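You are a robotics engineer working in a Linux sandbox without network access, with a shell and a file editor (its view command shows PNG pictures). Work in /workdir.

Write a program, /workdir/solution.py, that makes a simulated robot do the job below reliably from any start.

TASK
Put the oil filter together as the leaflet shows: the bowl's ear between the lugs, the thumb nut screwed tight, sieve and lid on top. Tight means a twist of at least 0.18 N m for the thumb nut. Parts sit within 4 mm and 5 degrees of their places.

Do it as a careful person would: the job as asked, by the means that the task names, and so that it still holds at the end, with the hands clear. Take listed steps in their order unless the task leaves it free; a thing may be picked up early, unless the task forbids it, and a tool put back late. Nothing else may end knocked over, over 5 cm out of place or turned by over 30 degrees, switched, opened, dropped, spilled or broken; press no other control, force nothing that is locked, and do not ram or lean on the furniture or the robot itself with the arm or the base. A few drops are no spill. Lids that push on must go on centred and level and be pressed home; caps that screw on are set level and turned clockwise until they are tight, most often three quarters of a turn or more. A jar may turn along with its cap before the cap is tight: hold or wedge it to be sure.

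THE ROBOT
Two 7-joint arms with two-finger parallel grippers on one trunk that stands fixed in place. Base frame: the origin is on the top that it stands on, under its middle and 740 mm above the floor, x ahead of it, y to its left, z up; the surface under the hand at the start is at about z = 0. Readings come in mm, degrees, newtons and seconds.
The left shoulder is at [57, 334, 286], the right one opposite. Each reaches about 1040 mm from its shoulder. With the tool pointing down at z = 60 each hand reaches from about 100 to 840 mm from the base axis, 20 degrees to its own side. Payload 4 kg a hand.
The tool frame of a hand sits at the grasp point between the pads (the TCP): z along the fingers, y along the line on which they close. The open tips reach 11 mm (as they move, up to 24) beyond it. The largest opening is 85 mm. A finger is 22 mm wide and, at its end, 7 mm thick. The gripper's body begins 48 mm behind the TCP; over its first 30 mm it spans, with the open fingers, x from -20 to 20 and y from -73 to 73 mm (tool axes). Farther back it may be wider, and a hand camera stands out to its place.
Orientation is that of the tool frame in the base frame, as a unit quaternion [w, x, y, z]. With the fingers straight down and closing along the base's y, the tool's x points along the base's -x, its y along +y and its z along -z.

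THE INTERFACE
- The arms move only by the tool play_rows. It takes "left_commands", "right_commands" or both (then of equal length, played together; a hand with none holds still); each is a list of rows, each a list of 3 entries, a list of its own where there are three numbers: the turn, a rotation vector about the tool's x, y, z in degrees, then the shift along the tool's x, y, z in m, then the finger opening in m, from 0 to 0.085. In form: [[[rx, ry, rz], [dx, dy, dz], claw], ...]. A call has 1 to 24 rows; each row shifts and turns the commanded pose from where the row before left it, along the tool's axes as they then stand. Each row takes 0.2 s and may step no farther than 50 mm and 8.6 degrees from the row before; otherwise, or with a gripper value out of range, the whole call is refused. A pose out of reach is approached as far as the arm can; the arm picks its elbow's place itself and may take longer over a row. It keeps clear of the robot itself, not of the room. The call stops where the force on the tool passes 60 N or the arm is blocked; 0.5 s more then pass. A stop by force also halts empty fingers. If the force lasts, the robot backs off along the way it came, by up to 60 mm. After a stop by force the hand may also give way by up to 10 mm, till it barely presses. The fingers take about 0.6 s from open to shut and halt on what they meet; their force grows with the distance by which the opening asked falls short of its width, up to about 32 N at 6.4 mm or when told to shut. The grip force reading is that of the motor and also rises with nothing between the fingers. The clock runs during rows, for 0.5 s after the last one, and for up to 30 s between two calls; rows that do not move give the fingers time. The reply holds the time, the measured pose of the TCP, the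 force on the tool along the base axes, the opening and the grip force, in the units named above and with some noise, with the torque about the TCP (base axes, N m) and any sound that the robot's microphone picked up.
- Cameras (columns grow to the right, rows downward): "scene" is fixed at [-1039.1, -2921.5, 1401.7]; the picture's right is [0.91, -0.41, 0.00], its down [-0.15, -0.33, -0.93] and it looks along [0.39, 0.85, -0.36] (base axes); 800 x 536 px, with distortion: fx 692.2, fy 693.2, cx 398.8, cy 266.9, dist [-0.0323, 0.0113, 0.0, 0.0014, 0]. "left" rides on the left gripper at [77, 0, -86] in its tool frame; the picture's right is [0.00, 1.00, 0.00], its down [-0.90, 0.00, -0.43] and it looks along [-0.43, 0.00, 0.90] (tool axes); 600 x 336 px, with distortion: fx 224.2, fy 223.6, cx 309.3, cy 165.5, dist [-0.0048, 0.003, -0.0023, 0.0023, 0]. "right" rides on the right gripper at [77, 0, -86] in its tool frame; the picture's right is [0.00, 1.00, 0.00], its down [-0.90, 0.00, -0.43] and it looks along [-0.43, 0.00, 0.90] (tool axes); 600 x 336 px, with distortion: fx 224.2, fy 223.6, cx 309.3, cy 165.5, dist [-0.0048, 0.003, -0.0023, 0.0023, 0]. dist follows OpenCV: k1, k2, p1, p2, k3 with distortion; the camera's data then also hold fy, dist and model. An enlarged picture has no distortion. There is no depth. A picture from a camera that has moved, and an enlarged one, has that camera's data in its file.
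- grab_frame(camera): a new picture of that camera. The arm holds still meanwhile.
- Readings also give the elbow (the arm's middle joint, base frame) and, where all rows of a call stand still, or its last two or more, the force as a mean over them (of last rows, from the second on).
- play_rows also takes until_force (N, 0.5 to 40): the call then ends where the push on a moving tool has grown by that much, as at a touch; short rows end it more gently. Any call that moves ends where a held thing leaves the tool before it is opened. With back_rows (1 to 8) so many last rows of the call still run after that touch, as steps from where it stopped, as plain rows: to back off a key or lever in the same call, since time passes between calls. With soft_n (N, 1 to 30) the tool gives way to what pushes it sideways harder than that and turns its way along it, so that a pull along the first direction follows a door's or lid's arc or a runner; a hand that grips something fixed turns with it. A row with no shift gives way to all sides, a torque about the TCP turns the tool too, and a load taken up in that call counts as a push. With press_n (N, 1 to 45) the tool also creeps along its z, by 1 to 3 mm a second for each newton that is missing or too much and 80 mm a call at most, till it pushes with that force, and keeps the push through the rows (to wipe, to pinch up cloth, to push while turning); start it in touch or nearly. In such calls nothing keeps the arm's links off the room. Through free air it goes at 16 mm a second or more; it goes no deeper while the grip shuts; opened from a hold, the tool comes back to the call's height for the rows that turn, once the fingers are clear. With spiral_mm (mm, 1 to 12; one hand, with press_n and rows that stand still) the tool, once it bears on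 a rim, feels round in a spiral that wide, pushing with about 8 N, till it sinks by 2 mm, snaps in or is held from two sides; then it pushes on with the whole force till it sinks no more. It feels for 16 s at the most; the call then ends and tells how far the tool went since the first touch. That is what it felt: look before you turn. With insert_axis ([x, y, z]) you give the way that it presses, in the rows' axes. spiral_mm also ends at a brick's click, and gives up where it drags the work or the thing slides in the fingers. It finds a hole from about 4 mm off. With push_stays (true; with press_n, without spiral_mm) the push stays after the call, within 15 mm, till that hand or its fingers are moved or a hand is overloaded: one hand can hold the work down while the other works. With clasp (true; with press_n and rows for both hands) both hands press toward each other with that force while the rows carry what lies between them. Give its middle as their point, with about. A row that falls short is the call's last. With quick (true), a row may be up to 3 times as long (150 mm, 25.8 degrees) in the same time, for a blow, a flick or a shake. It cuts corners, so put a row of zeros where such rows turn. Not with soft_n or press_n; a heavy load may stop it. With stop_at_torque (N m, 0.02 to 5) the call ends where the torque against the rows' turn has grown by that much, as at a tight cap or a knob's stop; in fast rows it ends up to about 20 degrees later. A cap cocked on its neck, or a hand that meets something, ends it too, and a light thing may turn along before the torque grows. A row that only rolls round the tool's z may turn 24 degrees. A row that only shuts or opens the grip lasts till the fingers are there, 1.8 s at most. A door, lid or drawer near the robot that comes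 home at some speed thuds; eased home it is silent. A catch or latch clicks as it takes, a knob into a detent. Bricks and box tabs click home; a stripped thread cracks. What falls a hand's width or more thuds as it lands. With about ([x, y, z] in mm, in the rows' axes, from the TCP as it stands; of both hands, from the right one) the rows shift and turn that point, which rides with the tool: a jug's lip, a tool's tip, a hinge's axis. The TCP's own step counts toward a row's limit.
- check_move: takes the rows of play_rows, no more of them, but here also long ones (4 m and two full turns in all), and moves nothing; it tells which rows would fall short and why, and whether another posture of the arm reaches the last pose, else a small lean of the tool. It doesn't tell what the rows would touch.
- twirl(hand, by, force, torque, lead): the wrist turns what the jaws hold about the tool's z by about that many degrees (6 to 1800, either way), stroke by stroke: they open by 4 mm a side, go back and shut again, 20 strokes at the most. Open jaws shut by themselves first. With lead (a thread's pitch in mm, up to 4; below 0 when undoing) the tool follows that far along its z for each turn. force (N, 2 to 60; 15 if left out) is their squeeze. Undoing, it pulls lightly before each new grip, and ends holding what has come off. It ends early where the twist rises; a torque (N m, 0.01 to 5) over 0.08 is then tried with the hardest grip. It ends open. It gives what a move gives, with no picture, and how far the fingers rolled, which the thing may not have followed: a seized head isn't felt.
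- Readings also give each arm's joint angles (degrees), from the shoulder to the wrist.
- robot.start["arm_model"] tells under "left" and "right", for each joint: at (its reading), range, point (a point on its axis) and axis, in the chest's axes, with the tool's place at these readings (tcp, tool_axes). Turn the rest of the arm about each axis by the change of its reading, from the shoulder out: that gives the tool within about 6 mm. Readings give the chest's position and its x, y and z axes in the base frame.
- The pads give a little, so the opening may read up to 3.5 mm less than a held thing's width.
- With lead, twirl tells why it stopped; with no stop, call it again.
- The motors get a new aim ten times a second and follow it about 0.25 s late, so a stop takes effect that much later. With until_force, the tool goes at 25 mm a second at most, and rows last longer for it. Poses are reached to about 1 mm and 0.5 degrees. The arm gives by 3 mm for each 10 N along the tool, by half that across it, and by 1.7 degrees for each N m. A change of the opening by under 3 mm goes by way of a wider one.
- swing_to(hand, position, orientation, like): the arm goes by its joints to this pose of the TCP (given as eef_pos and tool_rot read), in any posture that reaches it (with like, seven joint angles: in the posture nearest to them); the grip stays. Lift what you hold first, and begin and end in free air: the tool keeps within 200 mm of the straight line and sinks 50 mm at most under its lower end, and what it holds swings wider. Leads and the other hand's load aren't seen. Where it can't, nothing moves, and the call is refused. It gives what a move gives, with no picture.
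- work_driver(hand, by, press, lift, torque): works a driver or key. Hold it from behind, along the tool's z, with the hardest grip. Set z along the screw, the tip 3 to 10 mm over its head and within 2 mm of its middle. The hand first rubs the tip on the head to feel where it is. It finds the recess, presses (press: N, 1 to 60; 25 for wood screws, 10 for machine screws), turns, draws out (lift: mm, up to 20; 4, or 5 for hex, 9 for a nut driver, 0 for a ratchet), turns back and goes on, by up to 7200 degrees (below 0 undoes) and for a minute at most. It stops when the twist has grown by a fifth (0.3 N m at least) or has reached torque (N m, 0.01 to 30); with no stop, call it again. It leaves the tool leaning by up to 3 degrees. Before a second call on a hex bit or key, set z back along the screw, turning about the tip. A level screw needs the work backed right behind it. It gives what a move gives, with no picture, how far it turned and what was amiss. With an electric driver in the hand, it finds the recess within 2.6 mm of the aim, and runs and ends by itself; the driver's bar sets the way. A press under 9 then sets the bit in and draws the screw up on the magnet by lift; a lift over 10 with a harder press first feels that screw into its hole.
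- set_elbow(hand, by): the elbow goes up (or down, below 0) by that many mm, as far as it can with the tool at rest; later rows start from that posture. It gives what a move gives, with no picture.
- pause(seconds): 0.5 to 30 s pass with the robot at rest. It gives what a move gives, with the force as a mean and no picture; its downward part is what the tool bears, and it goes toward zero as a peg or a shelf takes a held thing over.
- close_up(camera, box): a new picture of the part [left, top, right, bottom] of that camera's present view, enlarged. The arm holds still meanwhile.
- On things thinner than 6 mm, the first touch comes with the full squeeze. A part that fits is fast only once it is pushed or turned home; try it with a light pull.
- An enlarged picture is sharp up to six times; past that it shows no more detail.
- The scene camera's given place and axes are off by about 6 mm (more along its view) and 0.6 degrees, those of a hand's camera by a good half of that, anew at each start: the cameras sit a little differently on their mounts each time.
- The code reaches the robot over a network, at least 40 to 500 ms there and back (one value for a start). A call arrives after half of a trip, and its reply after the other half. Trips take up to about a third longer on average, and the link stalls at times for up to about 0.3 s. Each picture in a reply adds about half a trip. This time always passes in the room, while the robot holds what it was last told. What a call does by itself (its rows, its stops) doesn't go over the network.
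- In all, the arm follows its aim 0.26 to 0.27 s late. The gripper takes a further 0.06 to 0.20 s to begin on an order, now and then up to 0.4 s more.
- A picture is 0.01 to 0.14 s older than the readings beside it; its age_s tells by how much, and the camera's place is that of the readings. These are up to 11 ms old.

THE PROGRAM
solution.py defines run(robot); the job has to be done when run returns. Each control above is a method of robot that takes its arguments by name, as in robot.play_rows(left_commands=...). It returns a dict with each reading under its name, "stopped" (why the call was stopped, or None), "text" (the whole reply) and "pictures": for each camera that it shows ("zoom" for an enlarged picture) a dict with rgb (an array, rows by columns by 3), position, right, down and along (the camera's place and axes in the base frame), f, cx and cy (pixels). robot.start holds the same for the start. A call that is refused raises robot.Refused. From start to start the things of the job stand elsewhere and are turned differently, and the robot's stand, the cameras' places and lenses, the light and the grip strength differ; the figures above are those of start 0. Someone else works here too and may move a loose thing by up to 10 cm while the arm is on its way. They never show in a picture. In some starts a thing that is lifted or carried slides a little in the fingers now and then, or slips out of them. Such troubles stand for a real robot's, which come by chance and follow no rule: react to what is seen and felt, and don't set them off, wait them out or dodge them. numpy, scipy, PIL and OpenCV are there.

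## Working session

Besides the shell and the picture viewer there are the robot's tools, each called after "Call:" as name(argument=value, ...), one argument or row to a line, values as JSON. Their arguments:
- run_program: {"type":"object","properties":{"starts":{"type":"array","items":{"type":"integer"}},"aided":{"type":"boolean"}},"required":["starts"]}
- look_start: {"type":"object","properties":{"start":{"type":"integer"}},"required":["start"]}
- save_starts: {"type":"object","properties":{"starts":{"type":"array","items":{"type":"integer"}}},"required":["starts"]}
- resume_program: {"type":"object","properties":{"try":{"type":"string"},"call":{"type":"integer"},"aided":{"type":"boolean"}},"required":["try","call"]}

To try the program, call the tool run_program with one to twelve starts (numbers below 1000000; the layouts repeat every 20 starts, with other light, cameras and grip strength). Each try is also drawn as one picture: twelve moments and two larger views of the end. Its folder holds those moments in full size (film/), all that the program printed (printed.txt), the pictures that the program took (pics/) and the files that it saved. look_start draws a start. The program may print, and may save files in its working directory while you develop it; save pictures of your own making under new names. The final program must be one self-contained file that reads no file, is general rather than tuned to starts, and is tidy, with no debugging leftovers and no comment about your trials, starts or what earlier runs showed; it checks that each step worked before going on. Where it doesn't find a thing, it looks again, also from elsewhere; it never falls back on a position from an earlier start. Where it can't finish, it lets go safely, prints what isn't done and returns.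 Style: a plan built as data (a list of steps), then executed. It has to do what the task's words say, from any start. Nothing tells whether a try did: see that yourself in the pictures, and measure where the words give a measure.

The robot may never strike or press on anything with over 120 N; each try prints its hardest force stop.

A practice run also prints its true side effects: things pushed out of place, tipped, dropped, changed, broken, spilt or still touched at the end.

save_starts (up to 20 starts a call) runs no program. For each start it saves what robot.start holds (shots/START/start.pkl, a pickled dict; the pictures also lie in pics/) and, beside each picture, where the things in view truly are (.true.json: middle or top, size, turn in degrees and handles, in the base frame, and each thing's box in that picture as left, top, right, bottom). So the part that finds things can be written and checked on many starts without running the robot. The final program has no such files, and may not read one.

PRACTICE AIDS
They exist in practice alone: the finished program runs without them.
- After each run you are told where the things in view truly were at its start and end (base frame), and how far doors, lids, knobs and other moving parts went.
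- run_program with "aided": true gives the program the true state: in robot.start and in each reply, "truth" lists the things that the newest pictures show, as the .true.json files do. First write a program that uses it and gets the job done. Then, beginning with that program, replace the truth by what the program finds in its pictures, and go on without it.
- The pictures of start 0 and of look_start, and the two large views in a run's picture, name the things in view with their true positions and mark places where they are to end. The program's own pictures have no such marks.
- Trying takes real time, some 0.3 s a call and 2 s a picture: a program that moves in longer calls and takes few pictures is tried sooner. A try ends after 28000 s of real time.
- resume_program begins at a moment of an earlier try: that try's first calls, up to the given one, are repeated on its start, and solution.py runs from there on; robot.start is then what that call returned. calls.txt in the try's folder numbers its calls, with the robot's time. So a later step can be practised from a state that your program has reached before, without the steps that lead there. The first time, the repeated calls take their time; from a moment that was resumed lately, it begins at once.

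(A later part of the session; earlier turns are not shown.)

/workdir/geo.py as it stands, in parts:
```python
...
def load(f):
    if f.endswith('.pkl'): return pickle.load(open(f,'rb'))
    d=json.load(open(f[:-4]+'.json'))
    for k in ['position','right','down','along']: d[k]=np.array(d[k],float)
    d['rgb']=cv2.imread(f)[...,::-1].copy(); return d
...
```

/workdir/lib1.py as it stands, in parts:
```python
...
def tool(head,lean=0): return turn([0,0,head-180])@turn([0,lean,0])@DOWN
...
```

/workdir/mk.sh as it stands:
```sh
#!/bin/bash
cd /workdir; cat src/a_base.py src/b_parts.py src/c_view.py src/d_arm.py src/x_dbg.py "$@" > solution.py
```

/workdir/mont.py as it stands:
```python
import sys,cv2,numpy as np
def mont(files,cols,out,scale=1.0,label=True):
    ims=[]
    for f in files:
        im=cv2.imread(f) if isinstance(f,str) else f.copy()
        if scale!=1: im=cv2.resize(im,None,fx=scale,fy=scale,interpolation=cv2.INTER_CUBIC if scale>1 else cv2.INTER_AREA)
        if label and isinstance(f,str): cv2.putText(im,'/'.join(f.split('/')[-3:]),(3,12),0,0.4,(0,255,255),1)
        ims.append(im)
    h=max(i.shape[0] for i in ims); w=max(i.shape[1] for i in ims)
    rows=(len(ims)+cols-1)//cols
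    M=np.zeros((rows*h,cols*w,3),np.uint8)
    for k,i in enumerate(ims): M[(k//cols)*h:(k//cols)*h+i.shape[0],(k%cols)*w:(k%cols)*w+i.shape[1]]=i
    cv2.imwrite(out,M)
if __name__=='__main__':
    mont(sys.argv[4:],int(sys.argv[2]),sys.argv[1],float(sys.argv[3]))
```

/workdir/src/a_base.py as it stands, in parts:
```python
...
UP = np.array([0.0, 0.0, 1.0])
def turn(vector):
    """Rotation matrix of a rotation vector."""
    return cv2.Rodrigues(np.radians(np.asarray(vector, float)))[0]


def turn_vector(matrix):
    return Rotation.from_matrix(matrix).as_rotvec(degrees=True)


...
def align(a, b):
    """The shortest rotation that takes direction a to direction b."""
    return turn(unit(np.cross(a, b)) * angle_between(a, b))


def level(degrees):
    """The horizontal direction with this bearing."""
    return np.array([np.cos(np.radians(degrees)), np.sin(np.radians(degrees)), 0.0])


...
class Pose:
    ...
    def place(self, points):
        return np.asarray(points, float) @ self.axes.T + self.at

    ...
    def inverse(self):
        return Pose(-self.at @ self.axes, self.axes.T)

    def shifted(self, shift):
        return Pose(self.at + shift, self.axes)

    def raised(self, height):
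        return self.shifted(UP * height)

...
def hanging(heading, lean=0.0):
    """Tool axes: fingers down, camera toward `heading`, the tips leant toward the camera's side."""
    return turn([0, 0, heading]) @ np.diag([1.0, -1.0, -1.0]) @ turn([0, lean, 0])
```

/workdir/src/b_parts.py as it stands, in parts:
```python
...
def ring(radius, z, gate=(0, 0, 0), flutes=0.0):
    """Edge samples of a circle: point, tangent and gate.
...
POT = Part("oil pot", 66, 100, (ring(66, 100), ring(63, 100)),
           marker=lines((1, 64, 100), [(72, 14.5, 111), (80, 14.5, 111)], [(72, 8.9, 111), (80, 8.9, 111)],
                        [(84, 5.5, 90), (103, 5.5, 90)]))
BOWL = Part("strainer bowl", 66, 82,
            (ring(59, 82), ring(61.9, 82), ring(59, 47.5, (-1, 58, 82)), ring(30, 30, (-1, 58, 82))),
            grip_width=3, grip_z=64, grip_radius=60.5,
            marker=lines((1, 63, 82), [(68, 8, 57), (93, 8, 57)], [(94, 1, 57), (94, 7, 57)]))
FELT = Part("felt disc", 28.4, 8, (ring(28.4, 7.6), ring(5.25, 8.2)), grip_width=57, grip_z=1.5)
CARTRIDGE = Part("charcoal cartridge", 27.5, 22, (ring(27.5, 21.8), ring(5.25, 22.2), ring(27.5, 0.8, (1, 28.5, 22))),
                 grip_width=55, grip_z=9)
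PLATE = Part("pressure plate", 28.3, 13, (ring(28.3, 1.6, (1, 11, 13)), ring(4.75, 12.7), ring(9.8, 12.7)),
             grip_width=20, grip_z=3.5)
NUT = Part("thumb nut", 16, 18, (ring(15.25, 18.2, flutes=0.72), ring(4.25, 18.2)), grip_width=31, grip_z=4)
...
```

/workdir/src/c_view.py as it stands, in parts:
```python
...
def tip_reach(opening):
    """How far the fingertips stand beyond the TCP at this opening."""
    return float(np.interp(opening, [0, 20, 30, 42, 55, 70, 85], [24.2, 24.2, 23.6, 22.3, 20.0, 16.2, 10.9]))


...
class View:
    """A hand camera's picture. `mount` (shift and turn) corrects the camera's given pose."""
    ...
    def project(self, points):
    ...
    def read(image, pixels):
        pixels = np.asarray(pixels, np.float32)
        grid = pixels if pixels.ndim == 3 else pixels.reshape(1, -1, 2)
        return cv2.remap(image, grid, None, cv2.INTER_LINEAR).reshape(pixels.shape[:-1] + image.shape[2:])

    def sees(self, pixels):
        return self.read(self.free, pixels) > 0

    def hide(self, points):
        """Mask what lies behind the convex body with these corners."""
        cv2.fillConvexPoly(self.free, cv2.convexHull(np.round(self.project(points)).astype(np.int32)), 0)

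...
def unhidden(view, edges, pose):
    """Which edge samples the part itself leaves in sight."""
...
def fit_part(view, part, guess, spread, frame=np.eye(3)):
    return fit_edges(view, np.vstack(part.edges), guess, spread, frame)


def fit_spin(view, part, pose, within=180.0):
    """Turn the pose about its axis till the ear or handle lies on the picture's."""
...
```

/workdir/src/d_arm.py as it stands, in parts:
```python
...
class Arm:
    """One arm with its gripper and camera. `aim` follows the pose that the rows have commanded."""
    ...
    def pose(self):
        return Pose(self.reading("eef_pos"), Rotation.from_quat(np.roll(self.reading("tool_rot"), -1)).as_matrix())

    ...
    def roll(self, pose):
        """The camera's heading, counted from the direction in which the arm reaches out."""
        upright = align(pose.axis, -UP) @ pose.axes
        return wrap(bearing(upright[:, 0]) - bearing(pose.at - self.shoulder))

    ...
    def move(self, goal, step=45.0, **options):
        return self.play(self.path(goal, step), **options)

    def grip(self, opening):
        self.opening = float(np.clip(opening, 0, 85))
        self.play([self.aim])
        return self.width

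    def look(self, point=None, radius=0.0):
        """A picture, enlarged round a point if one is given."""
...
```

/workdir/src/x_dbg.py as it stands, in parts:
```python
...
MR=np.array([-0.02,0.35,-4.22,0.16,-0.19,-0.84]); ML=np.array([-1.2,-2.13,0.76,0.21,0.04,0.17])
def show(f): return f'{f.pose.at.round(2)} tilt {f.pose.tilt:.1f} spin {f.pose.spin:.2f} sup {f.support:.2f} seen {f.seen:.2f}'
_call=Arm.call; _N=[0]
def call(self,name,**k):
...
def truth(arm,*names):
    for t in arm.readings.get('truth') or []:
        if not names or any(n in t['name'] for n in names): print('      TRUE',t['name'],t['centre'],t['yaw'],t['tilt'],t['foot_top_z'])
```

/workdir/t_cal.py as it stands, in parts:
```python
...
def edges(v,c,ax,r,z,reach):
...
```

```bash
cd /workdir && head -24 runs/009_start0/printed.txt; ls runs/009_start0/pics; python3 mont.py v/a.png 2 1 $(ls runs/009_start0/pics/*_left.png | tail -5)
```

```text
  #1 l set_elbow t=2.4 pos [464.8 281.4 302.4] w 85.1 F [ 0.6 -0.3  0.2] T [ 0.01 -0.02 -0.03] J7 163.5 
  #2 r play_rows t=8.2 pos [ 335.2 -435.   378.2] w 85.1 F [-0.1  0.1  0.1] T [ 0.   -0.01  0.  ] J7 26.7 
  #3 r play_rows t=9.2 pos [ 330.6 -451.2  378.7] w 85.1 F [ 0.4  0.  -0.1] T [ 0.   -0.02 -0.02] J7 22.2 
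-108.25236488577357 66.85242860403059
  #4 l play_rows t=13.0 pos [335.5 484.4 216.2] w 29.8 F [ 0.5 -0.4 -0.1] T [ 0.02 -0.02  0.02] J7 106.6 
  #5 l play_rows t=14.2 pos [335.4 485.2 130.7] w 29.8 F [-0.6 -0.2 -0.1] T [ 0.01 -0.02  0.03] J7 104.5 
  #6 l picture
[277.12 472.89   8.05] tilt 0.1 spin 31.00 sup 0.96 seen 0.72 [277.12 472.89   8.05] tilt 0.1 spin 32.08 sup 0.94 seen 0.48
  #7 l play_rows t=18.2 pos [336.4 485.7  96. ] w 29.8 F [-0.1 -0.1 -0.6] T [-0.04  0.01 -0.03] J7 103.2 
  #8 l play_rows t=19.6 pos [336.2 485.5  96.1] w 3.7 F [-0.6  0.   0. ] T [0.03 0.08 0.02] J7 103.0 
  #9 l play_rows t=21.1 pos [335.3 486.  220.9] w 3.7 F [-0.3 -0.5 -1.9] T [ 0.05 -0.07  0.01] J7 107.1 
  #10 l picture
[278.38 474.57 131.72] tilt 0.9 spin 31.07 sup 0.90 seen 0.57 [278.38 474.57 131.72] tilt 0.9 spin 4.23 sup 0.26 seen 0.82
held vs plan [ 1.125896   -1.28754492 -0.11902817] [ -0.5108445   -0.56977216 -26.8331901 ]
  #11 l play_rows t=27.6 pos [325.7 266.5 217.8] w 3.7 F [-0.5 -0.2 -2.3] T [-0.01  0.13  0.05] J7 -99.6 
  #12 l picture
pot [385.19 262.32   0.  ] tilt 0.0 spin 169.20 sup 0.45 seen 0.93 [385.19 262.32   0.  ] tilt 0.0 spin 168.74 sup 0.68 seen 1.00
      TRUE oil pot [373.0, 264.0, 56.0] 169.0 0 [0.0, 112.0]
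      TRUE strainer bowl [372.0, 258.0, 171.0] -165.0 0 [129.0, 212.0]
      TRUE felt disc [244.0, -224.0, 4.0] -48.0 0 [0.0, 8.0]
      TRUE charcoal cartridge [154.0, 59.0, 11.0] -141.0 0 [0.0, 22.0]
      TRUE pressure plate [467.0, 36.0, 15.0] 74.0 0 [8.0, 21.0]
      TRUE crumb sieve [442.0, 470.0, 21.0] -91.0 0 [8.0, 34.0]
      TRUE oil pot lid [345.0, 24.0, 27.0] -90.0 0 [8.0, 45.0]
000_left.json
000_left.png
000_right.json
000_right.png
000_scene.json
000_scene.png
008_left.json
008_left.png
013_left.json
013_left.png
016_left.json
016_left.png
018_left.json
018_left.png
023_left.json
023_left.png
```

View /workdir/v/a.png

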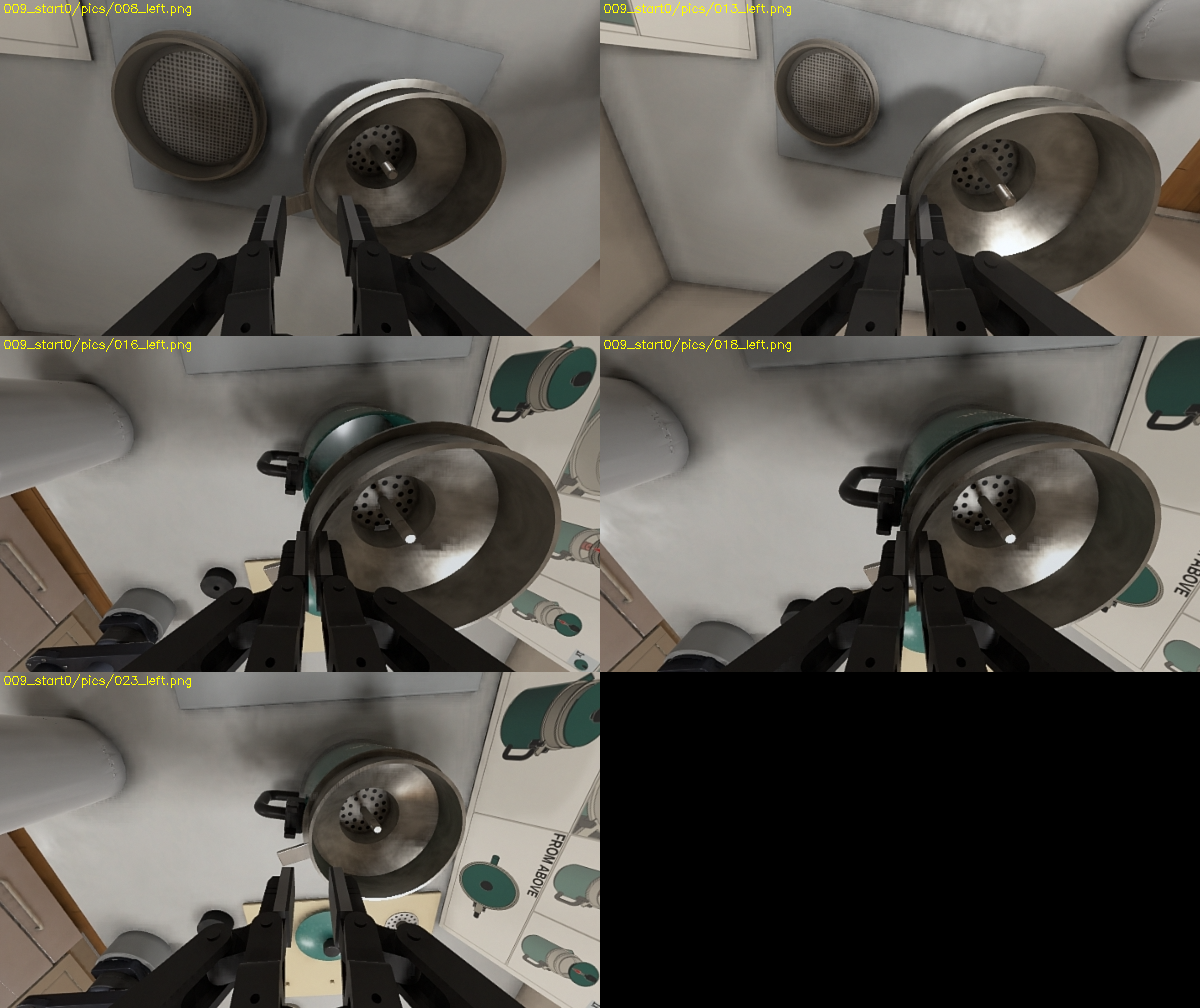

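```bash
cd /workdir && cat > e7.py <<'E'
def refit(A,part,guess,spread,rad=None,v=None):
    v=v or A.look(guess.place([0,0,part.height]) if rad else None,rad or 0)
    f=fit_part(v,part,guess,spread); print(part.name,show(f)); return v,f
def pick(A,part,at,head,w):
    g=Pose([0,0,part.grip_z+tip_reach(part.grip_width)],hanging(head)); A.opening=w
    A.move(Pose([at[0],at[1],225],hanging(head))); p=Pose(at); A.move((p@g).raised(55))
    v,f=refit(A,part,p,[2,2,1,2,2,10 if part is NUT else 0],45); truth(A,part.name)
    p=Pose([*f.pose.at[:2],at[2]]); off=v.tool.at-A.pose.at; print('off',off.round(2))
    A.move((p@g).shifted(-off).raised(25)); A.move((p@g).shifted(-off),until_force=6); A.grip(0); A.move(A.aim.raised(60))
    v=A.look(A.pose.at+[0,0,-20],45); v,f=refit(A,part,v.tool@g.inverse(),[2,1,2,3,3,10 if part is NUT else 0],v=v)
    held=v.tool.inverse()@Pose(f.pose.at,align(UP,f.pose.axis)); print('held vs plan',(g@held).at.round(2),turn_vector((g@held).axes).round(2)); truth(A,part.name)
    A.move(Pose([*A.aim.at[:2],225],A.aim.axes)); return held
def above(A,part,held,z,head):
    global seat
    def goal(z): 
        ax=hanging(head); ax=align(ax@held.axis,UP)@ax
        return Pose(np.r_[seat.at[:2],z]-ax@held.at,ax)
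    A.move(Pose([*goal(z).at[:2],225],goal(z).axes)); A.move(goal(z+25))
    for k in range(2):
        v=A.look(seat.place([0,0,82]),70)
        _,f=refit(A,part,v.tool@held,[1,1,1,1,1,10 if part is NUT else 0],v=v)
        v.hide(f.pose.place(np.vstack([ring(part.radius+1.5,0)[:,:3],ring(part.radius+1.5,part.height)[:,:3]])))
        _,b=refit(A,BOWL,seat,[2,2,.5,0,0,0],v=v)
        seat=b.pose; e=np.r_[seat.at[:2],z]-(v.tool@held).at; print('err',e.round(2), 'own', (np.r_[seat.at[:2],z]-f.pose.at).round(2))
        A.move(A.aim.shifted(e),step=15)
def run(robot):
    global seat
    st=dict(robot.start); L=Arm(robot,'left',st); R=Arm(robot,'right',st); L.mount=ML; R.mount=MR
    L.call('set_elbow',hand='left',by=300)
    R.move(Pose([330,-450,380],hanging(0)))
    pot=Pose([385.05,262.33,0],turn([0,0,169.2])); bowl=Pose([276.9,473.2,8],turn([0,0,31]))
    for phi,sd in ((-50,90),(50,-90)):
        g=Pose(level(phi)*60.5+UP*(64+24.2),hanging(phi+sd))
        print(L.roll(bowl@g),L.roll(pot@g))
    L.opening=30
    L.move((bowl@g).raised(120)); L.move((bowl@g).raised(35))
    v=L.look(); f=fit_part(v,BOWL,bowl,[2,2,2,2,2,0]); s=fit_spin(v,BOWL,f.pose); print(show(f),show(s))
    L.move(bowl@g,until_force=6); L.grip(0); L.move(L.aim.raised(125))
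    v=L.look(); f=fit_part(v,BOWL,v.tool@g.inverse(),[2,2,2,3,3,0]); s=fit_spin(v,BOWL,f.pose); print(show(f),show(s))
    held=v.tool.inverse()@s.pose; print('held vs plan',(g@held).at,turn_vector((g@held).axes))
    seat=pot.raised(44)
    L.move((seat@held.inverse()).raised(85))
    v=L.look(); f=fit_part(v,POT,pot,[2,2,0,0,0,0]); s=fit_spin(v,POT,f.pose); print('pot',show(f),show(s))
    L.move((seat@held.inverse()).raised(18),step=15)
    v=L.look(pot.place([80,0,110]),35)
    L.move((seat@held.inverse()).raised(-4),step=4,until_force=5)
    print('bowl at',(L.pose@held).at)
    L.grip(20); L.move(L.aim.raised(70)); 
    v=L.look(); f=fit_part(v,BOWL,seat,[2,2,2,3,3,0]); s=fit_spin(v,BOWL,f.pose); print(show(f),show(s)); truth(L,'bowl','pot')
    v=L.look(pot.place([80,0,110]),35)
    seat=f.pose
    L.move(Pose([250,530,380],hanging(0)))
    for part,at,head,low,w in ((FELT,[244.7,-223.8,0],0,106,64),(CARTRIDGE,[154.5,58.7,0],0,106,62),(PLATE,[468.2,36.1,8],0,90,32)):
        held=pick(R,part,at,head,85 if part is not PLATE else 45)
        above(R,part,held,108,90)
        R.move(Pose([*R.aim.at[:2],low],R.aim.axes),step=4,until_force=4); print('part at',(R.pose@held).at)
        R.grip(w); R.move(R.aim.raised(90)); R.look(seat.place([0,0,40]),45); truth(R,part.name)
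        R.move(Pose([*R.aim.at[:2],225],R.aim.axes))
    held=pick(R,NUT,[508.6,-118,8],0,55)
    above(R,NUT,held,108,62)
    R.move(R.aim.raised(-25),step=2,until_force=4); print('part at',(R.pose@held).at); R.look(seat.place([0,0,60]),45); truth(R)
E
./mk.sh e7.py
```

```text
(no output)
```

Call:
run_program(
  starts=[0],
  aided=true,
)

```text
start 0: the program ran to its end; ended at 163 s after 97 calls; force stops 0; side effects: oilpot nut is still touched; picture: runs/010_start0/film.png
truly, at the start (base frame, mm): oil pot middle [373.0, 264.0, 56.0], turned 169.0 degrees; strainer bowl middle [288.0, 480.0, 49.0], turned 31.0 degrees; felt disc middle [244.0, -224.0, 4.0], turned -48.0 degrees; charcoal cartridge middle [154.0, 59.0, 11.0], turned -141.0 degrees; pressure plate middle [467.0, 36.0, 15.0], turned 74.0 degrees; crumb sieve middle [442.0, 470.0, 21.0], turned -91.0 degrees; oil pot lid middle [345.0, 24.0, 27.0], turned -90.0 degrees; thumb nut middle [508.0, -118.0, 17.0], turned -70.0 degrees; oil filter leaflet middle [630.0, 234.0, 133.0], turned -90.0 degrees; grey prep board middle [354.0, 472.0, 4.0], turned -91.0 degrees; beige prep board middle [365.0, -31.0, 7.0], turned -90.0 degrees
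truly, at the end (base frame, mm): oil pot middle [373.0, 264.0, 56.0], turned 169.0 degrees; strainer bowl middle [372.0, 264.0, 85.0], turned 169.0 degrees; felt disc middle [244.0, -224.0, 4.0], turned -48.0 degrees; charcoal cartridge middle [386.0, 261.0, 59.0], turned -59.0 degrees; pressure plate middle [385.0, 261.0, 77.0], turned 157.0 degrees; crumb sieve middle [442.0, 470.0, 21.0], turned -91.0 degrees; oil pot lid middle [345.0, 24.0, 27.0], turned -90.0 degrees; thumb nut middle [385.0, 261.0, 107.0], turned -9.0 degrees; oil filter leaflet middle [630.0, 234.0, 133.0], turned -90.0 degrees; grey prep board middle [354.0, 472.0, 4.0], turned -91.0 degrees; beige prep board middle [365.0, -31.0, 7.0], turned -90.0 degrees
3 -0.8  0.7] T [-0.01  0.    0.01] J7 17.6 
  #86 r play_rows t=147.8 pos [ 509.9 -116.6   37.5] w 31.2 F [-0.2 -0.4  0.2] T [-0.02  0.01  0.02] J7 17.4 
  #87 r play_rows t=149.8 pos [ 509.7 -118.4   97.4] w 31.2 F [-0.3 -0.2 -0.4] T [-0.02  0.01  0.02] J7 13.7 
  #88 r picture
thumb nut [ 509.34 -119.25   68.08] tilt 0.9 spin 4.99 sup 0.84 seen 0.76
held vs plan [-1.02 -0.33 -1.62] [ 0.96  0.08 -0.41]
      TRUE thumb nut [508.0, -119.0, 77.0] -71.0 0 [68.0, 86.0]
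  #89 r play_rows t=151.9 pos [ 509.3 -117.4  226. ] w 31.2 F [ 0.   0.5 -0.8] T [-0.01  0.06 -0.01] J7 6.4 
  #90 r play_rows t=154.6 pos [386.1 262.1 223.7] w 31.2 F [-0.3 -0.6 -1.3] T [ 0.07  0.04 -0.01] J7 11.4 
  #91 r play_rows t=155.8 pos [386.1 261.8 161.6] w 31.2 F [ 0.6 -0.3  0.2] T [ 0.01 -0.01 -0.03] J7 15.0 
  #92 r picture
thumb nut [386.42 258.53 130.88] tilt 1.0 spin 67.15 sup 0.92 seen 0.77
strainer bowl [386.31 261.3   44.78] tilt 0.3 spin 169.20 sup 0.94 seen 0.66
err [ -0.94   1.1  -24.85] own [ -0.1    2.77 -22.88]
  #93 r play_rows t=158.1 pos [384.8 263.5 135.9] w 31.2 F [-0.9  0.1  0.1] T [ 0.01  0.01 -0.01] J7 15.8 
  #94 r picture
thumb nut [385.2  261.12 106.66] tilt 1.6 spin 66.18 sup 0.90 seen 0.75
strainer bowl [386.15 261.16  45.02] tilt 0.3 spin 169.20 sup 0.94 seen 0.52
err [ 0.66 -0.46  0.48] own [0.95 0.03 1.34]
  #95 r play_rows t=160.4 pos [386.1 262.7 137.9] w 31.2 F [-0.3 -0.4 -0.7] T [-0.01 -0.04  0.  ] J7 15.8 
  #96 r play_rows t=162.9 pos [385.7 263.3 127.7] w 31.2 F [ 0.4 -0.3  1.2] T [0.02 0.01 0.  ] J7 16.5 STOP stopped in row 9 (right hand): the force on the tool changed by as much as was asked; the commanded pose now lies on the row's line, as far along as the tool got
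part at [385.91413343 262.14560047  98.59559902]
  #97 r picture
      TRUE oil pot [373.0, 264.0, 56.0] 169.0 0 [0.0, 112.0]
      TRUE strainer bowl [372.0, 264.0, 85.0] 169.0 0 [44.0, 126.0]
      TRUE felt disc [244.0, -224.0, 4.0] -48.0 0 [0.0, 8.0]
      TRUE charcoal cartridge [386.0, 261.0, 59.0] -59.0 0 [48.0, 70.0]
      TRUE pressure plate [385.0, 261.0, 77.0] 157.0 0 [70.0, 83.0]
      TRUE crumb sieve [442.0, 470.0, 21.0] -91.0 0 [8.0, 34.0]
      TRUE oil pot lid [345.0, 24.0, 27.0] -90.0 0 [8.0, 45.0]
      TRUE thumb nut [385.0, 261.0, 107.0] -9.0 0 [98.0, 116.0]
      TRUE oil filter leaflet [630.0, 234.0, 133.0] -90.0 0 [0.0, 265.0]
      TRUE grey prep board [354.0, 472.0, 4.0] -91.0 0 [0.0, 8.0]
      TRUE beige prep board [365.0, -31.0, 7.0] -90.0 0 [0.0, 14.0]
```

```bash
cd /workdir && head -150 runs/010_start0/printed.txt | cut -c1-150; ls runs/010_start0/*.pkl
```

```text
  #1 l set_elbow t=2.4 pos [464.8 281.4 302.3] w 85.1 F [ 0.6 -0.3  0.2] T [ 0.01 -0.02 -0.03] J7 162.9 
  #2 r play_rows t=8.0 pos [ 334.9 -434.6  378.3] w 85.1 F [-0.3  0.   0.2] T [ 0.01 -0.03  0.  ] J7 26.5 
  #3 r play_rows t=9.0 pos [ 330.4 -450.5  379.5] w 85.1 F [0.7 0.  0. ] T [ 0.    0.01 -0.02] J7 21.8 
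46.745076501728335 -147.92183582253108
-50.87897167433806 150.04363371516104
  #4 l play_rows t=14.4 pos [285.8 533.  216.9] w 29.8 F [ 0.4 -0.4 -0.1] T [ 0.02 -0.03  0.02] J7 51.5 
  #5 l play_rows t=15.7 pos [285.5 532.9 131.7] w 29.8 F [-0.5 -0.2  0.3] T [ 0.01 -0.02  0.03] J7 52.4 
  #6 l picture
[277.38 473.61   8.14] tilt 0.3 spin 31.00 sup 0.91 seen 0.73 [277.38 473.61   8.14] tilt 0.3 spin 30.56 sup 0.62 seen 1.00
  #7 l play_rows t=19.6 pos [286.1 533.6  97.1] w 29.8 F [-0.1 -0.1 -0.6] T [-0.04  0.01 -0.03] J7 52.9 
  #8 l play_rows t=21.0 pos [286.1 533.4  97.3] w 3.3 F [ 0.1  0.  -0.2] T [ 0.02  0.02 -0.01] J7 52.8 
  #9 l play_rows t=22.4 pos [284.7 534.3 221.5] w 3.3 F [-0.2 -0.4 -1.9] T [0.11 0.02 0.01] J7 51.7 
  #10 l picture
[276.33 476.28 132.04] tilt 0.7 spin 31.09 sup 0.84 seen 0.57 [276.33 476.28 132.04] tilt 0.7 spin 30.49 sup 0.58 seen 1.00
held vs plan [ 1.51345726  1.11255552 -1.13059924] [ 0.37771318 -0.61487805 -0.6016131 ]
  #11 l play_rows t=28.3 pos [339.9 223.4 218.9] w 3.3 F [-0.1 -0.1 -2.4] T [-0.1   0.13  0.04] J7 -151.0 
  #12 l picture
pot [384.88 262.49   0.  ] tilt 0.0 spin 169.20 sup 0.41 seen 0.96 [384.88 262.49   0.  ] tilt 0.0 spin 55.99 sup 0.58 seen 1.00
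  #13 l play_rows t=31.7 pos [339.5 223.8 151.4] w 3.3 F [ 0.3 -1.2 -1.3] T [-0.08  0.09  0.02] J7 -152.5 
  #14 l picture
  #15 l play_rows t=34.3 pos [339.1 223.4 133.6] w 3.3 F [-0.7  0.3 -2.4] T [-0.03  0.09 -0.01] J7 -153.0 STOP stopped in row 6 (left hand): the force
bowl at [385.15104454 261.64006876  45.05681389]
  #16 l play_rows t=35.5 pos [339.1 223.4 133.6] w 20.0 F [-0.6  0.4  0.4] T [ 0.01 -0.03  0.02] J7 -152.9 
  #17 l play_rows t=36.7 pos [338.8 224.7 203.8] w 20.0 F [-0.7  0.7  0.5] T [0.03 0.03 0.02] J7 -151.6 
  #18 l picture
[385.49 261.71  43.78] tilt 0.3 spin 169.20 sup 0.90 seen 0.80 [385.49 261.71  43.78] tilt 0.3 spin 169.89 sup 0.82 seen 1.00
      TRUE oil pot [373.0, 264.0, 56.0] 169.0 0 [0.0, 112.0]
      TRUE strainer bowl [372.0, 264.0, 85.0] 169.0 0 [44.0, 126.0]
      TRUE oil pot lid [345.0, 24.0, 27.0] -90.0 0 [8.0, 45.0]
  #19 l picture
  #20 l play_rows t=42.9 pos [249.9 530.8 379.8] w 20.0 F [-2.1 -0.4  0.8] T [ 0.02 -0.03  0.01] J7 38.0 
  #21 r play_rows t=45.1 pos [ 245.1 -224.   224.5] w 85.1 F [ 0.5 -0.1  0.6] T [ 0.    0.01 -0.03] J7 -28.9 
  #22 r play_rows t=50.3 pos [ 245.7 -222.8   74.7] w 85.1 F [-0.7 -0.2  0.2] T [ 0.02 -0.01  0.  ] J7 47.3 
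  #23 r picture
felt disc [ 245.33 -224.32    1.04] tilt 0.3 spin -0.00 sup 0.97 seen 1.00
      TRUE felt disc [244.0, -224.0, 4.0] -48.0 0 [0.0, 8.0]
off [ 0.41 -0.08  0.71]
  #24 r play_rows t=52.8 pos [ 247.8 -222.1   65.2] w 85.1 F [-0.5  0.2 -0.5] T [ 0.03 -0.03 -0.02] J7 60.0 
  #25 r play_rows t=53.9 pos [ 248.5 -221.8   60.1] w 85.1 F [0.4 0.2 0.6] T [0.   0.   0.02] J7 61.4 
  #26 r play_rows t=55.8 pos [ 248.5 -221.7   60.1] w 0.2 F [0.4 0.2 0.2] T [ 0.01 -0.02 -0.02] J7 61.5 
  #27 r play_rows t=57.1 pos [ 248.3 -222.1  120.2] w 0.2 F [ 0.   0.4 -0.1] T [ 0.01  0.   -0.02] J7 51.3 
  #28 r picture
felt disc [ 244.36 -222.18  100.46] tilt 2.1 spin -0.05 sup 0.10 seen 0.36
held vs plan [-4.62  0.48  1.08] [-1.67 -1.3   0.06]
      TRUE felt disc [244.0, -224.0, 4.0] -48.0 0 [0.0, 8.0]
  #29 r play_rows t=59.0 pos [ 248.5 -222.   225.7] w 0.2 F [-1.   0.7  0.5] T [0.   0.01 0.  ] J7 40.4 
  #30 r play_rows t=64.0 pos [383.9 266.9 223.7] w 0.2 F [ 0.1  0.2 -0.3] T [-0.03 -0.01  0.  ] J7 35.3 
  #31 r play_rows t=65.4 pos [383.2 267.2 152.9] w 0.2 F [ 0.  -0.1  0.9] T [-0.06 -0.04  0.03] J7 45.5 
  #32 r picture
felt disc [383.39 259.34 133.07] tilt 0.2 spin 90.23 sup 0.21 seen 0.35
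strainer bowl [386.12 261.58  44.83] tilt 0.3 spin 169.20 sup 0.94 seen 0.54
err [  1.88   0.67 -24.71] own [  2.74   2.24 -25.07]
  #33 r play_rows t=67.7 pos [386.3 267.4 127.8] w 0.2 F [ 0.1 -0.2 -0.6] T [ 0.   -0.04  0.  ] J7 46.7 
  #34 r picture
felt disc [393.01 260.26 108.55] tilt 0.2 spin 90.26 sup 0.17 seen 0.30
strainer bowl [386.44 261.63  44.76] tilt 0.3 spin 169.20 sup 0.89 seen 0.45
err [ 0.77 -0.47 -0.22] own [-6.57  1.37 -0.55]
  #35 r play_rows t=69.8 pos [387.3 267.  127.8] w 0.2 F [-0.3  0.2 -0.6] T [ 0.02  0.02 -0.02] J7 46.8 
  #36 r play_rows t=71.1 pos [387.3 267.9 127.9] w 0.2 F [-0.8  0.3  0.8] T [-0.01  0.01  0.  ] J7 46.4 STOP stopped in row 3 (right hand): the force 
part at [386.21648427 262.82619612 108.12009808]
  #37 r play_rows t=72.7 pos [387.3 268.  127.9] w 63.9 F [ 0.9  0.6 -0.2] T [ 0.03 -0.01 -0.02] J7 46.5 
  #38 r play_rows t=74.2 pos [387.3 267.9 218.4] w 63.9 F [-0.1 -0.1 -0.7] T [-0.01 -0.01  0.01] J7 34.7 
  #39 r picture
      TRUE felt disc [244.0, -224.0, 4.0] -48.0 0 [0.0, 8.0]
  #40 r play_rows t=75.6 pos [386.8 268.  224. ] w 63.9 F [-0.2  0.8 -0.4] T [-0.02 -0.04 -0.01] J7 31.7 
  #41 r play_rows t=80.3 pos [155.4  58.6 224.9] w 85.2 F [ 0.  -0.9 -0.2] T [-0.01 -0.04  0.  ] J7 -30.4 
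  #42 r play_rows t=81.9 pos [155.5  58.6  84.1] w 85.2 F [0.1 0.9 1.4] T [-0.02  0.02  0.  ] J7 -28.8 
  #43 r picture
charcoal cartridge [154.48  58.69  -0.25] tilt 0.5 spin 0.00 sup 0.83 seen 0.76
      TRUE charcoal cartridge [154.0, 59.0, 11.0] -141.0 0 [0.0, 22.0]
off [ 0.36 -0.28  0.23]
  #44 r play_rows t=83.5 pos [155.1  58.   54.4] w 85.2 F [-0.1 -0.1 -0.1] T [0.02 0.02 0.02] J7 -27.8 
  #45 r play_rows t=85.3 pos [155.1  57.7  29. ] w 85.2 F [-0.4 -0.5  0.1] T [0.   0.03 0.04] J7 -26.0 
  #46 r play_rows t=87.2 pos [155.2  57.9  29.4] w 52.8 F [ 0.3 -0.4  0.3] T [ 0.06  0.02 -0.02] J7 -26.1 
  #47 r play_rows t=88.5 pos [155.4  58.1  89.6] w 52.8 F [ 0.1 -0.7 -0.6] T [ 0.    0.   -0.02] J7 -32.8 
  #48 r picture
charcoal cartridge [155.25  57.36  59.7 ] tilt 0.5 spin 0.14 sup 0.84 seen 0.63
held vs plan [-0.89 -0.44 -0.71] [ 0.59 -0.25 -0.14]
      TRUE charcoal cartridge [155.0, 58.0, 71.0] -142.0 0 [60.0, 82.0]
  #49 r play_rows t=90.7 pos [155.2  58.5 227.1] w 52.8 F [-0.2 -0.6 -0.4] T [ 0.   -0.02  0.03] J7 -45.3 
  #50 r play_rows t=94.1 pos [385.8 263.2 223.7] w 52.8 F [ 0.4 -0.8 -0.6] T [-0.03 -0.02  0.01] J7 37.1 
  #51 r play_rows t=95.4 pos [385.5 263.2 163.1] w 52.8 F [ 1.2  0.6 -0.5] T [0.   0.01 0.05] J7 40.3 
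  #52 r picture
charcoal cartridge [386.87 261.78 133.75] tilt 0.5 spin 89.73 sup 0.85 seen 0.63
strainer bowl [386.2  261.7   44.73] tilt 0.3 spin 169.20 sup 0.93 seen 0.58
err [-6.700e-01  1.000e-02 -2.535e+01] own [ -0.67  -0.08 -25.75]
  #53 r play_rows t=97.7 pos [384.8 263.  137.5] w 52.8 F [ 0.2 -0.2 -1.5] T [ 0.01 -0.02  0.01] J7 40.7 
  #54 r picture
charcoal cartridge [386.   261.7  107.62] tilt 0.1 spin 89.74 sup 0.87 seen 0.63
strainer bowl [386.23 261.82  44.77] tilt 0.3 spin 169.20 sup 0.88 seen 0.50
err [0.15 0.25 0.64] own [0.23 0.12 0.38]
  #55 r play_rows t=99.9 pos [385.1 262.9 138. ] w 52.8 F [-1.  -0.4 -0.2] T [ 0.01  0.   -0.02] J7 40.8 
  #56 r play_rows t=102.4 pos [385.5 263.1 105.6] w 52.8 F [ 0.2  0.3 -0.3] T [0.03 0.01 0.01] J7 41.8 
part at [386.18500628 262.12850951  75.89480838]
  #57 r play_rows t=103.7 pos [385.7 263.  106.4] w 62.7 F [-0.4 -0.4  0. ] T [-0.03 -0.01  0.  ] J7 41.8 
  #58 r play_rows t=104.9 pos [386.3 262.1 196.5] w 62.7 F [ 0.4 -0.2 -0.8] T [ 0.03 -0.03  0.03] J7 38.7 
  #59 r picture
      TRUE charcoal cartridge [386.0, 262.0, 59.0] -59.0 0 [48.0, 70.0]
  #60 r play_rows t=106.5 pos [387.  262.4 225.9] w 62.7 F [-0.4  0.2  0.2] T [-0.01 -0.02  0.  ] J7 37.1 
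  #61 r play_rows t=109.7 pos [469.6  35.5 225.9] w 44.7 F [ 0.3 -0.3 -1. ] T [0.02 0.01 0.02] J7 -15.6 
  #62 r play_rows t=111.2 pos [469.6  35.5  90.5] w 44.7 F [ 0.3 -0.3 -1. ] T [-0.01 -0.02  0.01] J7 -10.1 
  #63 r picture
pressure plate [467.55  35.26   8.66] tilt 0.5 spin 0.00 sup 0.92 seen 1.00
      TRUE pressure plate [467.0, 36.0, 15.0] 74.0 0 [8.0, 21.0]
off [ 0.52 -0.32  0.48]
  #64 r play_rows t=113.0 pos [467.8  35.   60.3] w 44.7 F [-1.   0.4 -0.6] T [ 0.   -0.03  0.04] J7 -8.4 
  #65 r play_rows t=114.8 pos [467.8  33.8  35. ] w 44.7 F [ 0.1  0.3 -0.2] T [ 0.01 -0.02 -0.03] J7 -6.9 
  #66 r play_rows t=116.7 pos [467.8  33.9  35.7] w 20.0 F [0.4 0.5 0.4] T [-0.05  0.01  0.01] J7 -7.0 
  #67 r play_rows t=117.9 pos [467.8  34.5  96. ] w 20.0 F [-0.2  0.2 -0.7] T [ 0.01 -0.03  0.03] J7 -10.1 
  #68 r picture
pressure plate [468.76  34.14  70.32] tilt 1.3 spin 0.13 sup 0.94 seen 0.68
held vs plan [-0.04 -0.31  2.02] [ 1.12 -0.56 -0.13]
      TRUE pressure plate [467.0, 35.0, 75.0] 66.0 0 [68.0, 81.0]
  #69 r play_rows t=120.1 pos [469.1  34.3 225.9] w 20.0 F [-0.1  0.3 -0.6] T [-0.02  0.02  0.04] J7 -15.8 
  #70 r play_rows t=123.4 pos [386.  262.1 225.4] w 19.1 F [-0.5  0.2  0.3] T [ 0.05 -0.03 -0.01] J7 37.2 
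  #71 r play_rows t=124.6 pos [385.6 261.2 159.1] w 19.1 F [ 0.5 -0.2  0.4] T [ 0.   -0.01  0.02] J7 39.8 
  #72 r picture
pressure plate [387.14 259.07 128.34] tilt 0.8 spin 89.68 sup 0.87 seen 0.67
strainer bowl [386.1  261.8   44.83] tilt 0.3 spin 169.20 sup 0.93 seen 0.60
err [ -0.93   1.36 -25.28] own [ -1.04   2.73 -20.34]
  #73 r play_rows t=127.0 pos [384.7 263.4 133.8] w 19.1 F [-0.3  0.2 -1. ] T [ 0.    0.   -0.02] J7 40.3 
  #74 r picture
pressure plate [386.49 260.87 103.54] tilt 0.9 spin 89.68 sup 0.86 seen 0.66
strainer bowl [386.26 261.55  44.97] tilt 0.3 spin 169.20 sup 0.94 seen 0.48
err [-0.09 -0.73 -0.65] own [-0.23  0.67  4.46]
  #75 r play_rows t=129.3 pos [384.5 263.  134.1] w 19.1 F [-0.4  0.1  0.7] T [0.02 0.01 0.  ] J7 40.5 
  #76 r play_rows t=132.1 pos [385.1 262.5 101.2] w 19.1 F [ 0.3 -0.1  0.1] T [-0.01  0.01 -0.02] J7 41.5 STOP stopped in row 10 (right hand): the for
part at [385.84540703 262.2423351   75.53438163]
  #77 r play_rows t=133.3 pos [385.1 262.5 101.1] w 32.6 F [0.3 0.5 0.4] T [ 0.   -0.04  0.01] J7 42.0 
  #78 r play_rows t=135.3 pos [384.  262.1 191.2] w 33.1 F [-0.5  0.6  0. ] T [ 0.01 -0.02 -0.06] J7 39.6 
  #79 r picture
      TRUE pressure plate [385.0, 261.0, 77.0] 157.0 0 [70.0, 83.0]
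  #80 r play_rows t=136.8 pos [384.3 262.  224.9] w 33.1 F [ 0.4 -0.7 -0.6] T [ 0.02 -0.03  0.01] J7 38.0 
  #81 r play_rows t=140.2 pos [ 509.3 -117.3  224.6] w 55.5 F [-0.5 -0.3  0. ] T [0.02 0.01 0.  ] J7 7.0 
  #82 r play_rows t=142.4 pos [ 509.9 -117.1   91.6] w 55.5 F [1.1 0.3 0.6] T [-0.01 -0.01  0.  ] J7 14.0 
  #83 r picture
thumb nut [ 509.35 -118.17    8.98] tilt 0.7 spin 5.32 sup 0.93 seen 1.00
      TRUE thumb nut [508.0, -118.0, 17.0] -70.0 0 [8.0, 26.0]
off [ 0.41 -0.41  0.04]
  #84 r play_rows t=144.1 pos [ 509.9 -117.6   62.2] w 55.5 F [ 0.  -0.3 -0.2] T [ 0.02 -0.05  0.01] J7 15.9 
  #85 r play_rows t=145.9 pos [ 509.6 -117.1   37.2] w 55.5 F [ 0.3 -0.8  0.7] T [-0.01  0.    0.01] J7 17.6 
  #86 r play_rows t=147.8 pos [ 509.9 -116.6   37.5] w 31.2 F [-0.2 -0.4  0.2] T [-0.02  0.01  0.02] J7 17.4 
  #87 r play_rows t=149.8 pos [ 509.7 -118.4   97.4] w 31.2 F [-0.3 -0.2 -0.4] T [-0.02  0.01  0.02] J7 13.7 
  #88 r picture
thumb nut [ 509.34 -119.25   68.08] tilt 0.9 spin 4.99 sup 0.84 seen 0.76
held vs plan [-1.02 -0.33 -1.62] [ 0.96  0.08 -0.41]
      TRUE thumb nut [508.0, -119.0, 77.0] -71.0 0 [68.0, 86.0]
  #89 r play_rows t=151.9 pos [ 509.3 -117.4  226. ] w 31.2 F [ 0.   0.5 -0.8] T [-0.01  0.06 -0.01] J7 6.4 
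  #90 r play_rows t=154.6 pos [386.1 262.1 223.7] w 31.2 F [-0.3 -0.6 -1.3] T [ 0.07  0.04 -0.01] J7 11.4 
  #91 r play_rows t=155.8 pos [386.1 261.8 161.6] w 31.2 F [ 0.6 -0.3  0.2] T [ 0.01 -0.01 -0.03] J7 15.0 
runs/010_start0/p006.pkl
runs/010_start0/p010.pkl
runs/010_start0/p012.pkl
runs/010_start0/p014.pkl
runs/010_start0/p018.pkl
runs/010_start0/p019.pkl
runs/010_start0/p023.pkl
runs/010_start0/p028.pkl
runs/010_start0/p032.pkl
runs/010_start0/p034.pkl
runs/010_start0/p039.pkl
runs/010_start0/p043.pkl
runs/010_start0/p048.pkl
runs/010_start0/p052.pkl
runs/010_start0/p054.pkl
runs/010_start0/p059.pkl
runs/010_start0/p063.pkl
runs/010_start0/p068.pkl
runs/010_start0/p072.pkl
runs/010_start0/p074.pkl
runs/010_start0/p079.pkl
runs/010_start0/p083.pkl
runs/010_start0/p088.pkl
runs/010_start0/p092.pkl
runs/010_start0/p094.pkl
runs/010_start0/p097.pkl
```

```bash
cd /workdir && cat > dev.py <<'E'
import pickle,time,glob,sys,json,os
for f in ('a_base','b_parts','c_view'): exec(open(f'/workdir/src/{f}.py').read())
from mont import mont
MR=np.array([-0.02,0.35,-4.22,0.16,-0.19,-0.84]); ML=np.array([-1.2,-2.13,0.76,0.21,0.04,0.17])
def P(f):
    a,b=f.split('/'); return pickle.load(open(glob.glob(f'/workdir/runs/{a}*')[0]+'/'+b+'.pkl','rb'))
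def V(f,m=None,w=85):
    p=P(f); v=View(p,p['mount'] if m is None else m,p.get('width',w)); v.p=p; return v
def draw(v,edges,pose,im=None,col=(0,255,0)):
    if im is None:
        im=v.rgb[...,::-1].copy(); cs,_=cv2.findContours(v.free,cv2.RETR_LIST,cv2.CHAIN_APPROX_SIMPLE); cv2.drawContours(im,cs,-1,(255,0,0),1)
    px=v.project(pose.place(edges[:,:3])); ok=unhidden(v,edges,pose)&v.sees(px)
    for u,w in px[ok]: im[int(round(w)),int(round(u))]=col
    return im
def show(f): return f'{f.pose.at.round(2)} tilt {f.pose.tilt:.1f} spin {f.pose.spin:.2f} sup {f.support:.2f} seen {f.seen:.2f}'
def pics(run,nums,cols=2,out='v/a.png',scale=1.0):
    ims=[]
    for n in nums:
        im=np.ascontiguousarray(P(f'{run}/p{n:03d}')['rgb'][...,::-1]); cv2.putText(im,f'{run}/{n}',(3,14),0,0.5,(0,255,255),1); ims.append(im)
    mont(ims,cols,out,scale)
E
cat > pv.py <<'E'
exec(open('/workdir/dev.py').read())
n=[int(a) for a in sys.argv[2:]]
pics(sys.argv[1],n,2 if len(n)<=8 else 3)
E
python3 pv.py 010 10 12 14 19 48 54 59 68 74 79 88 94 97
```

```text
(no output)
```

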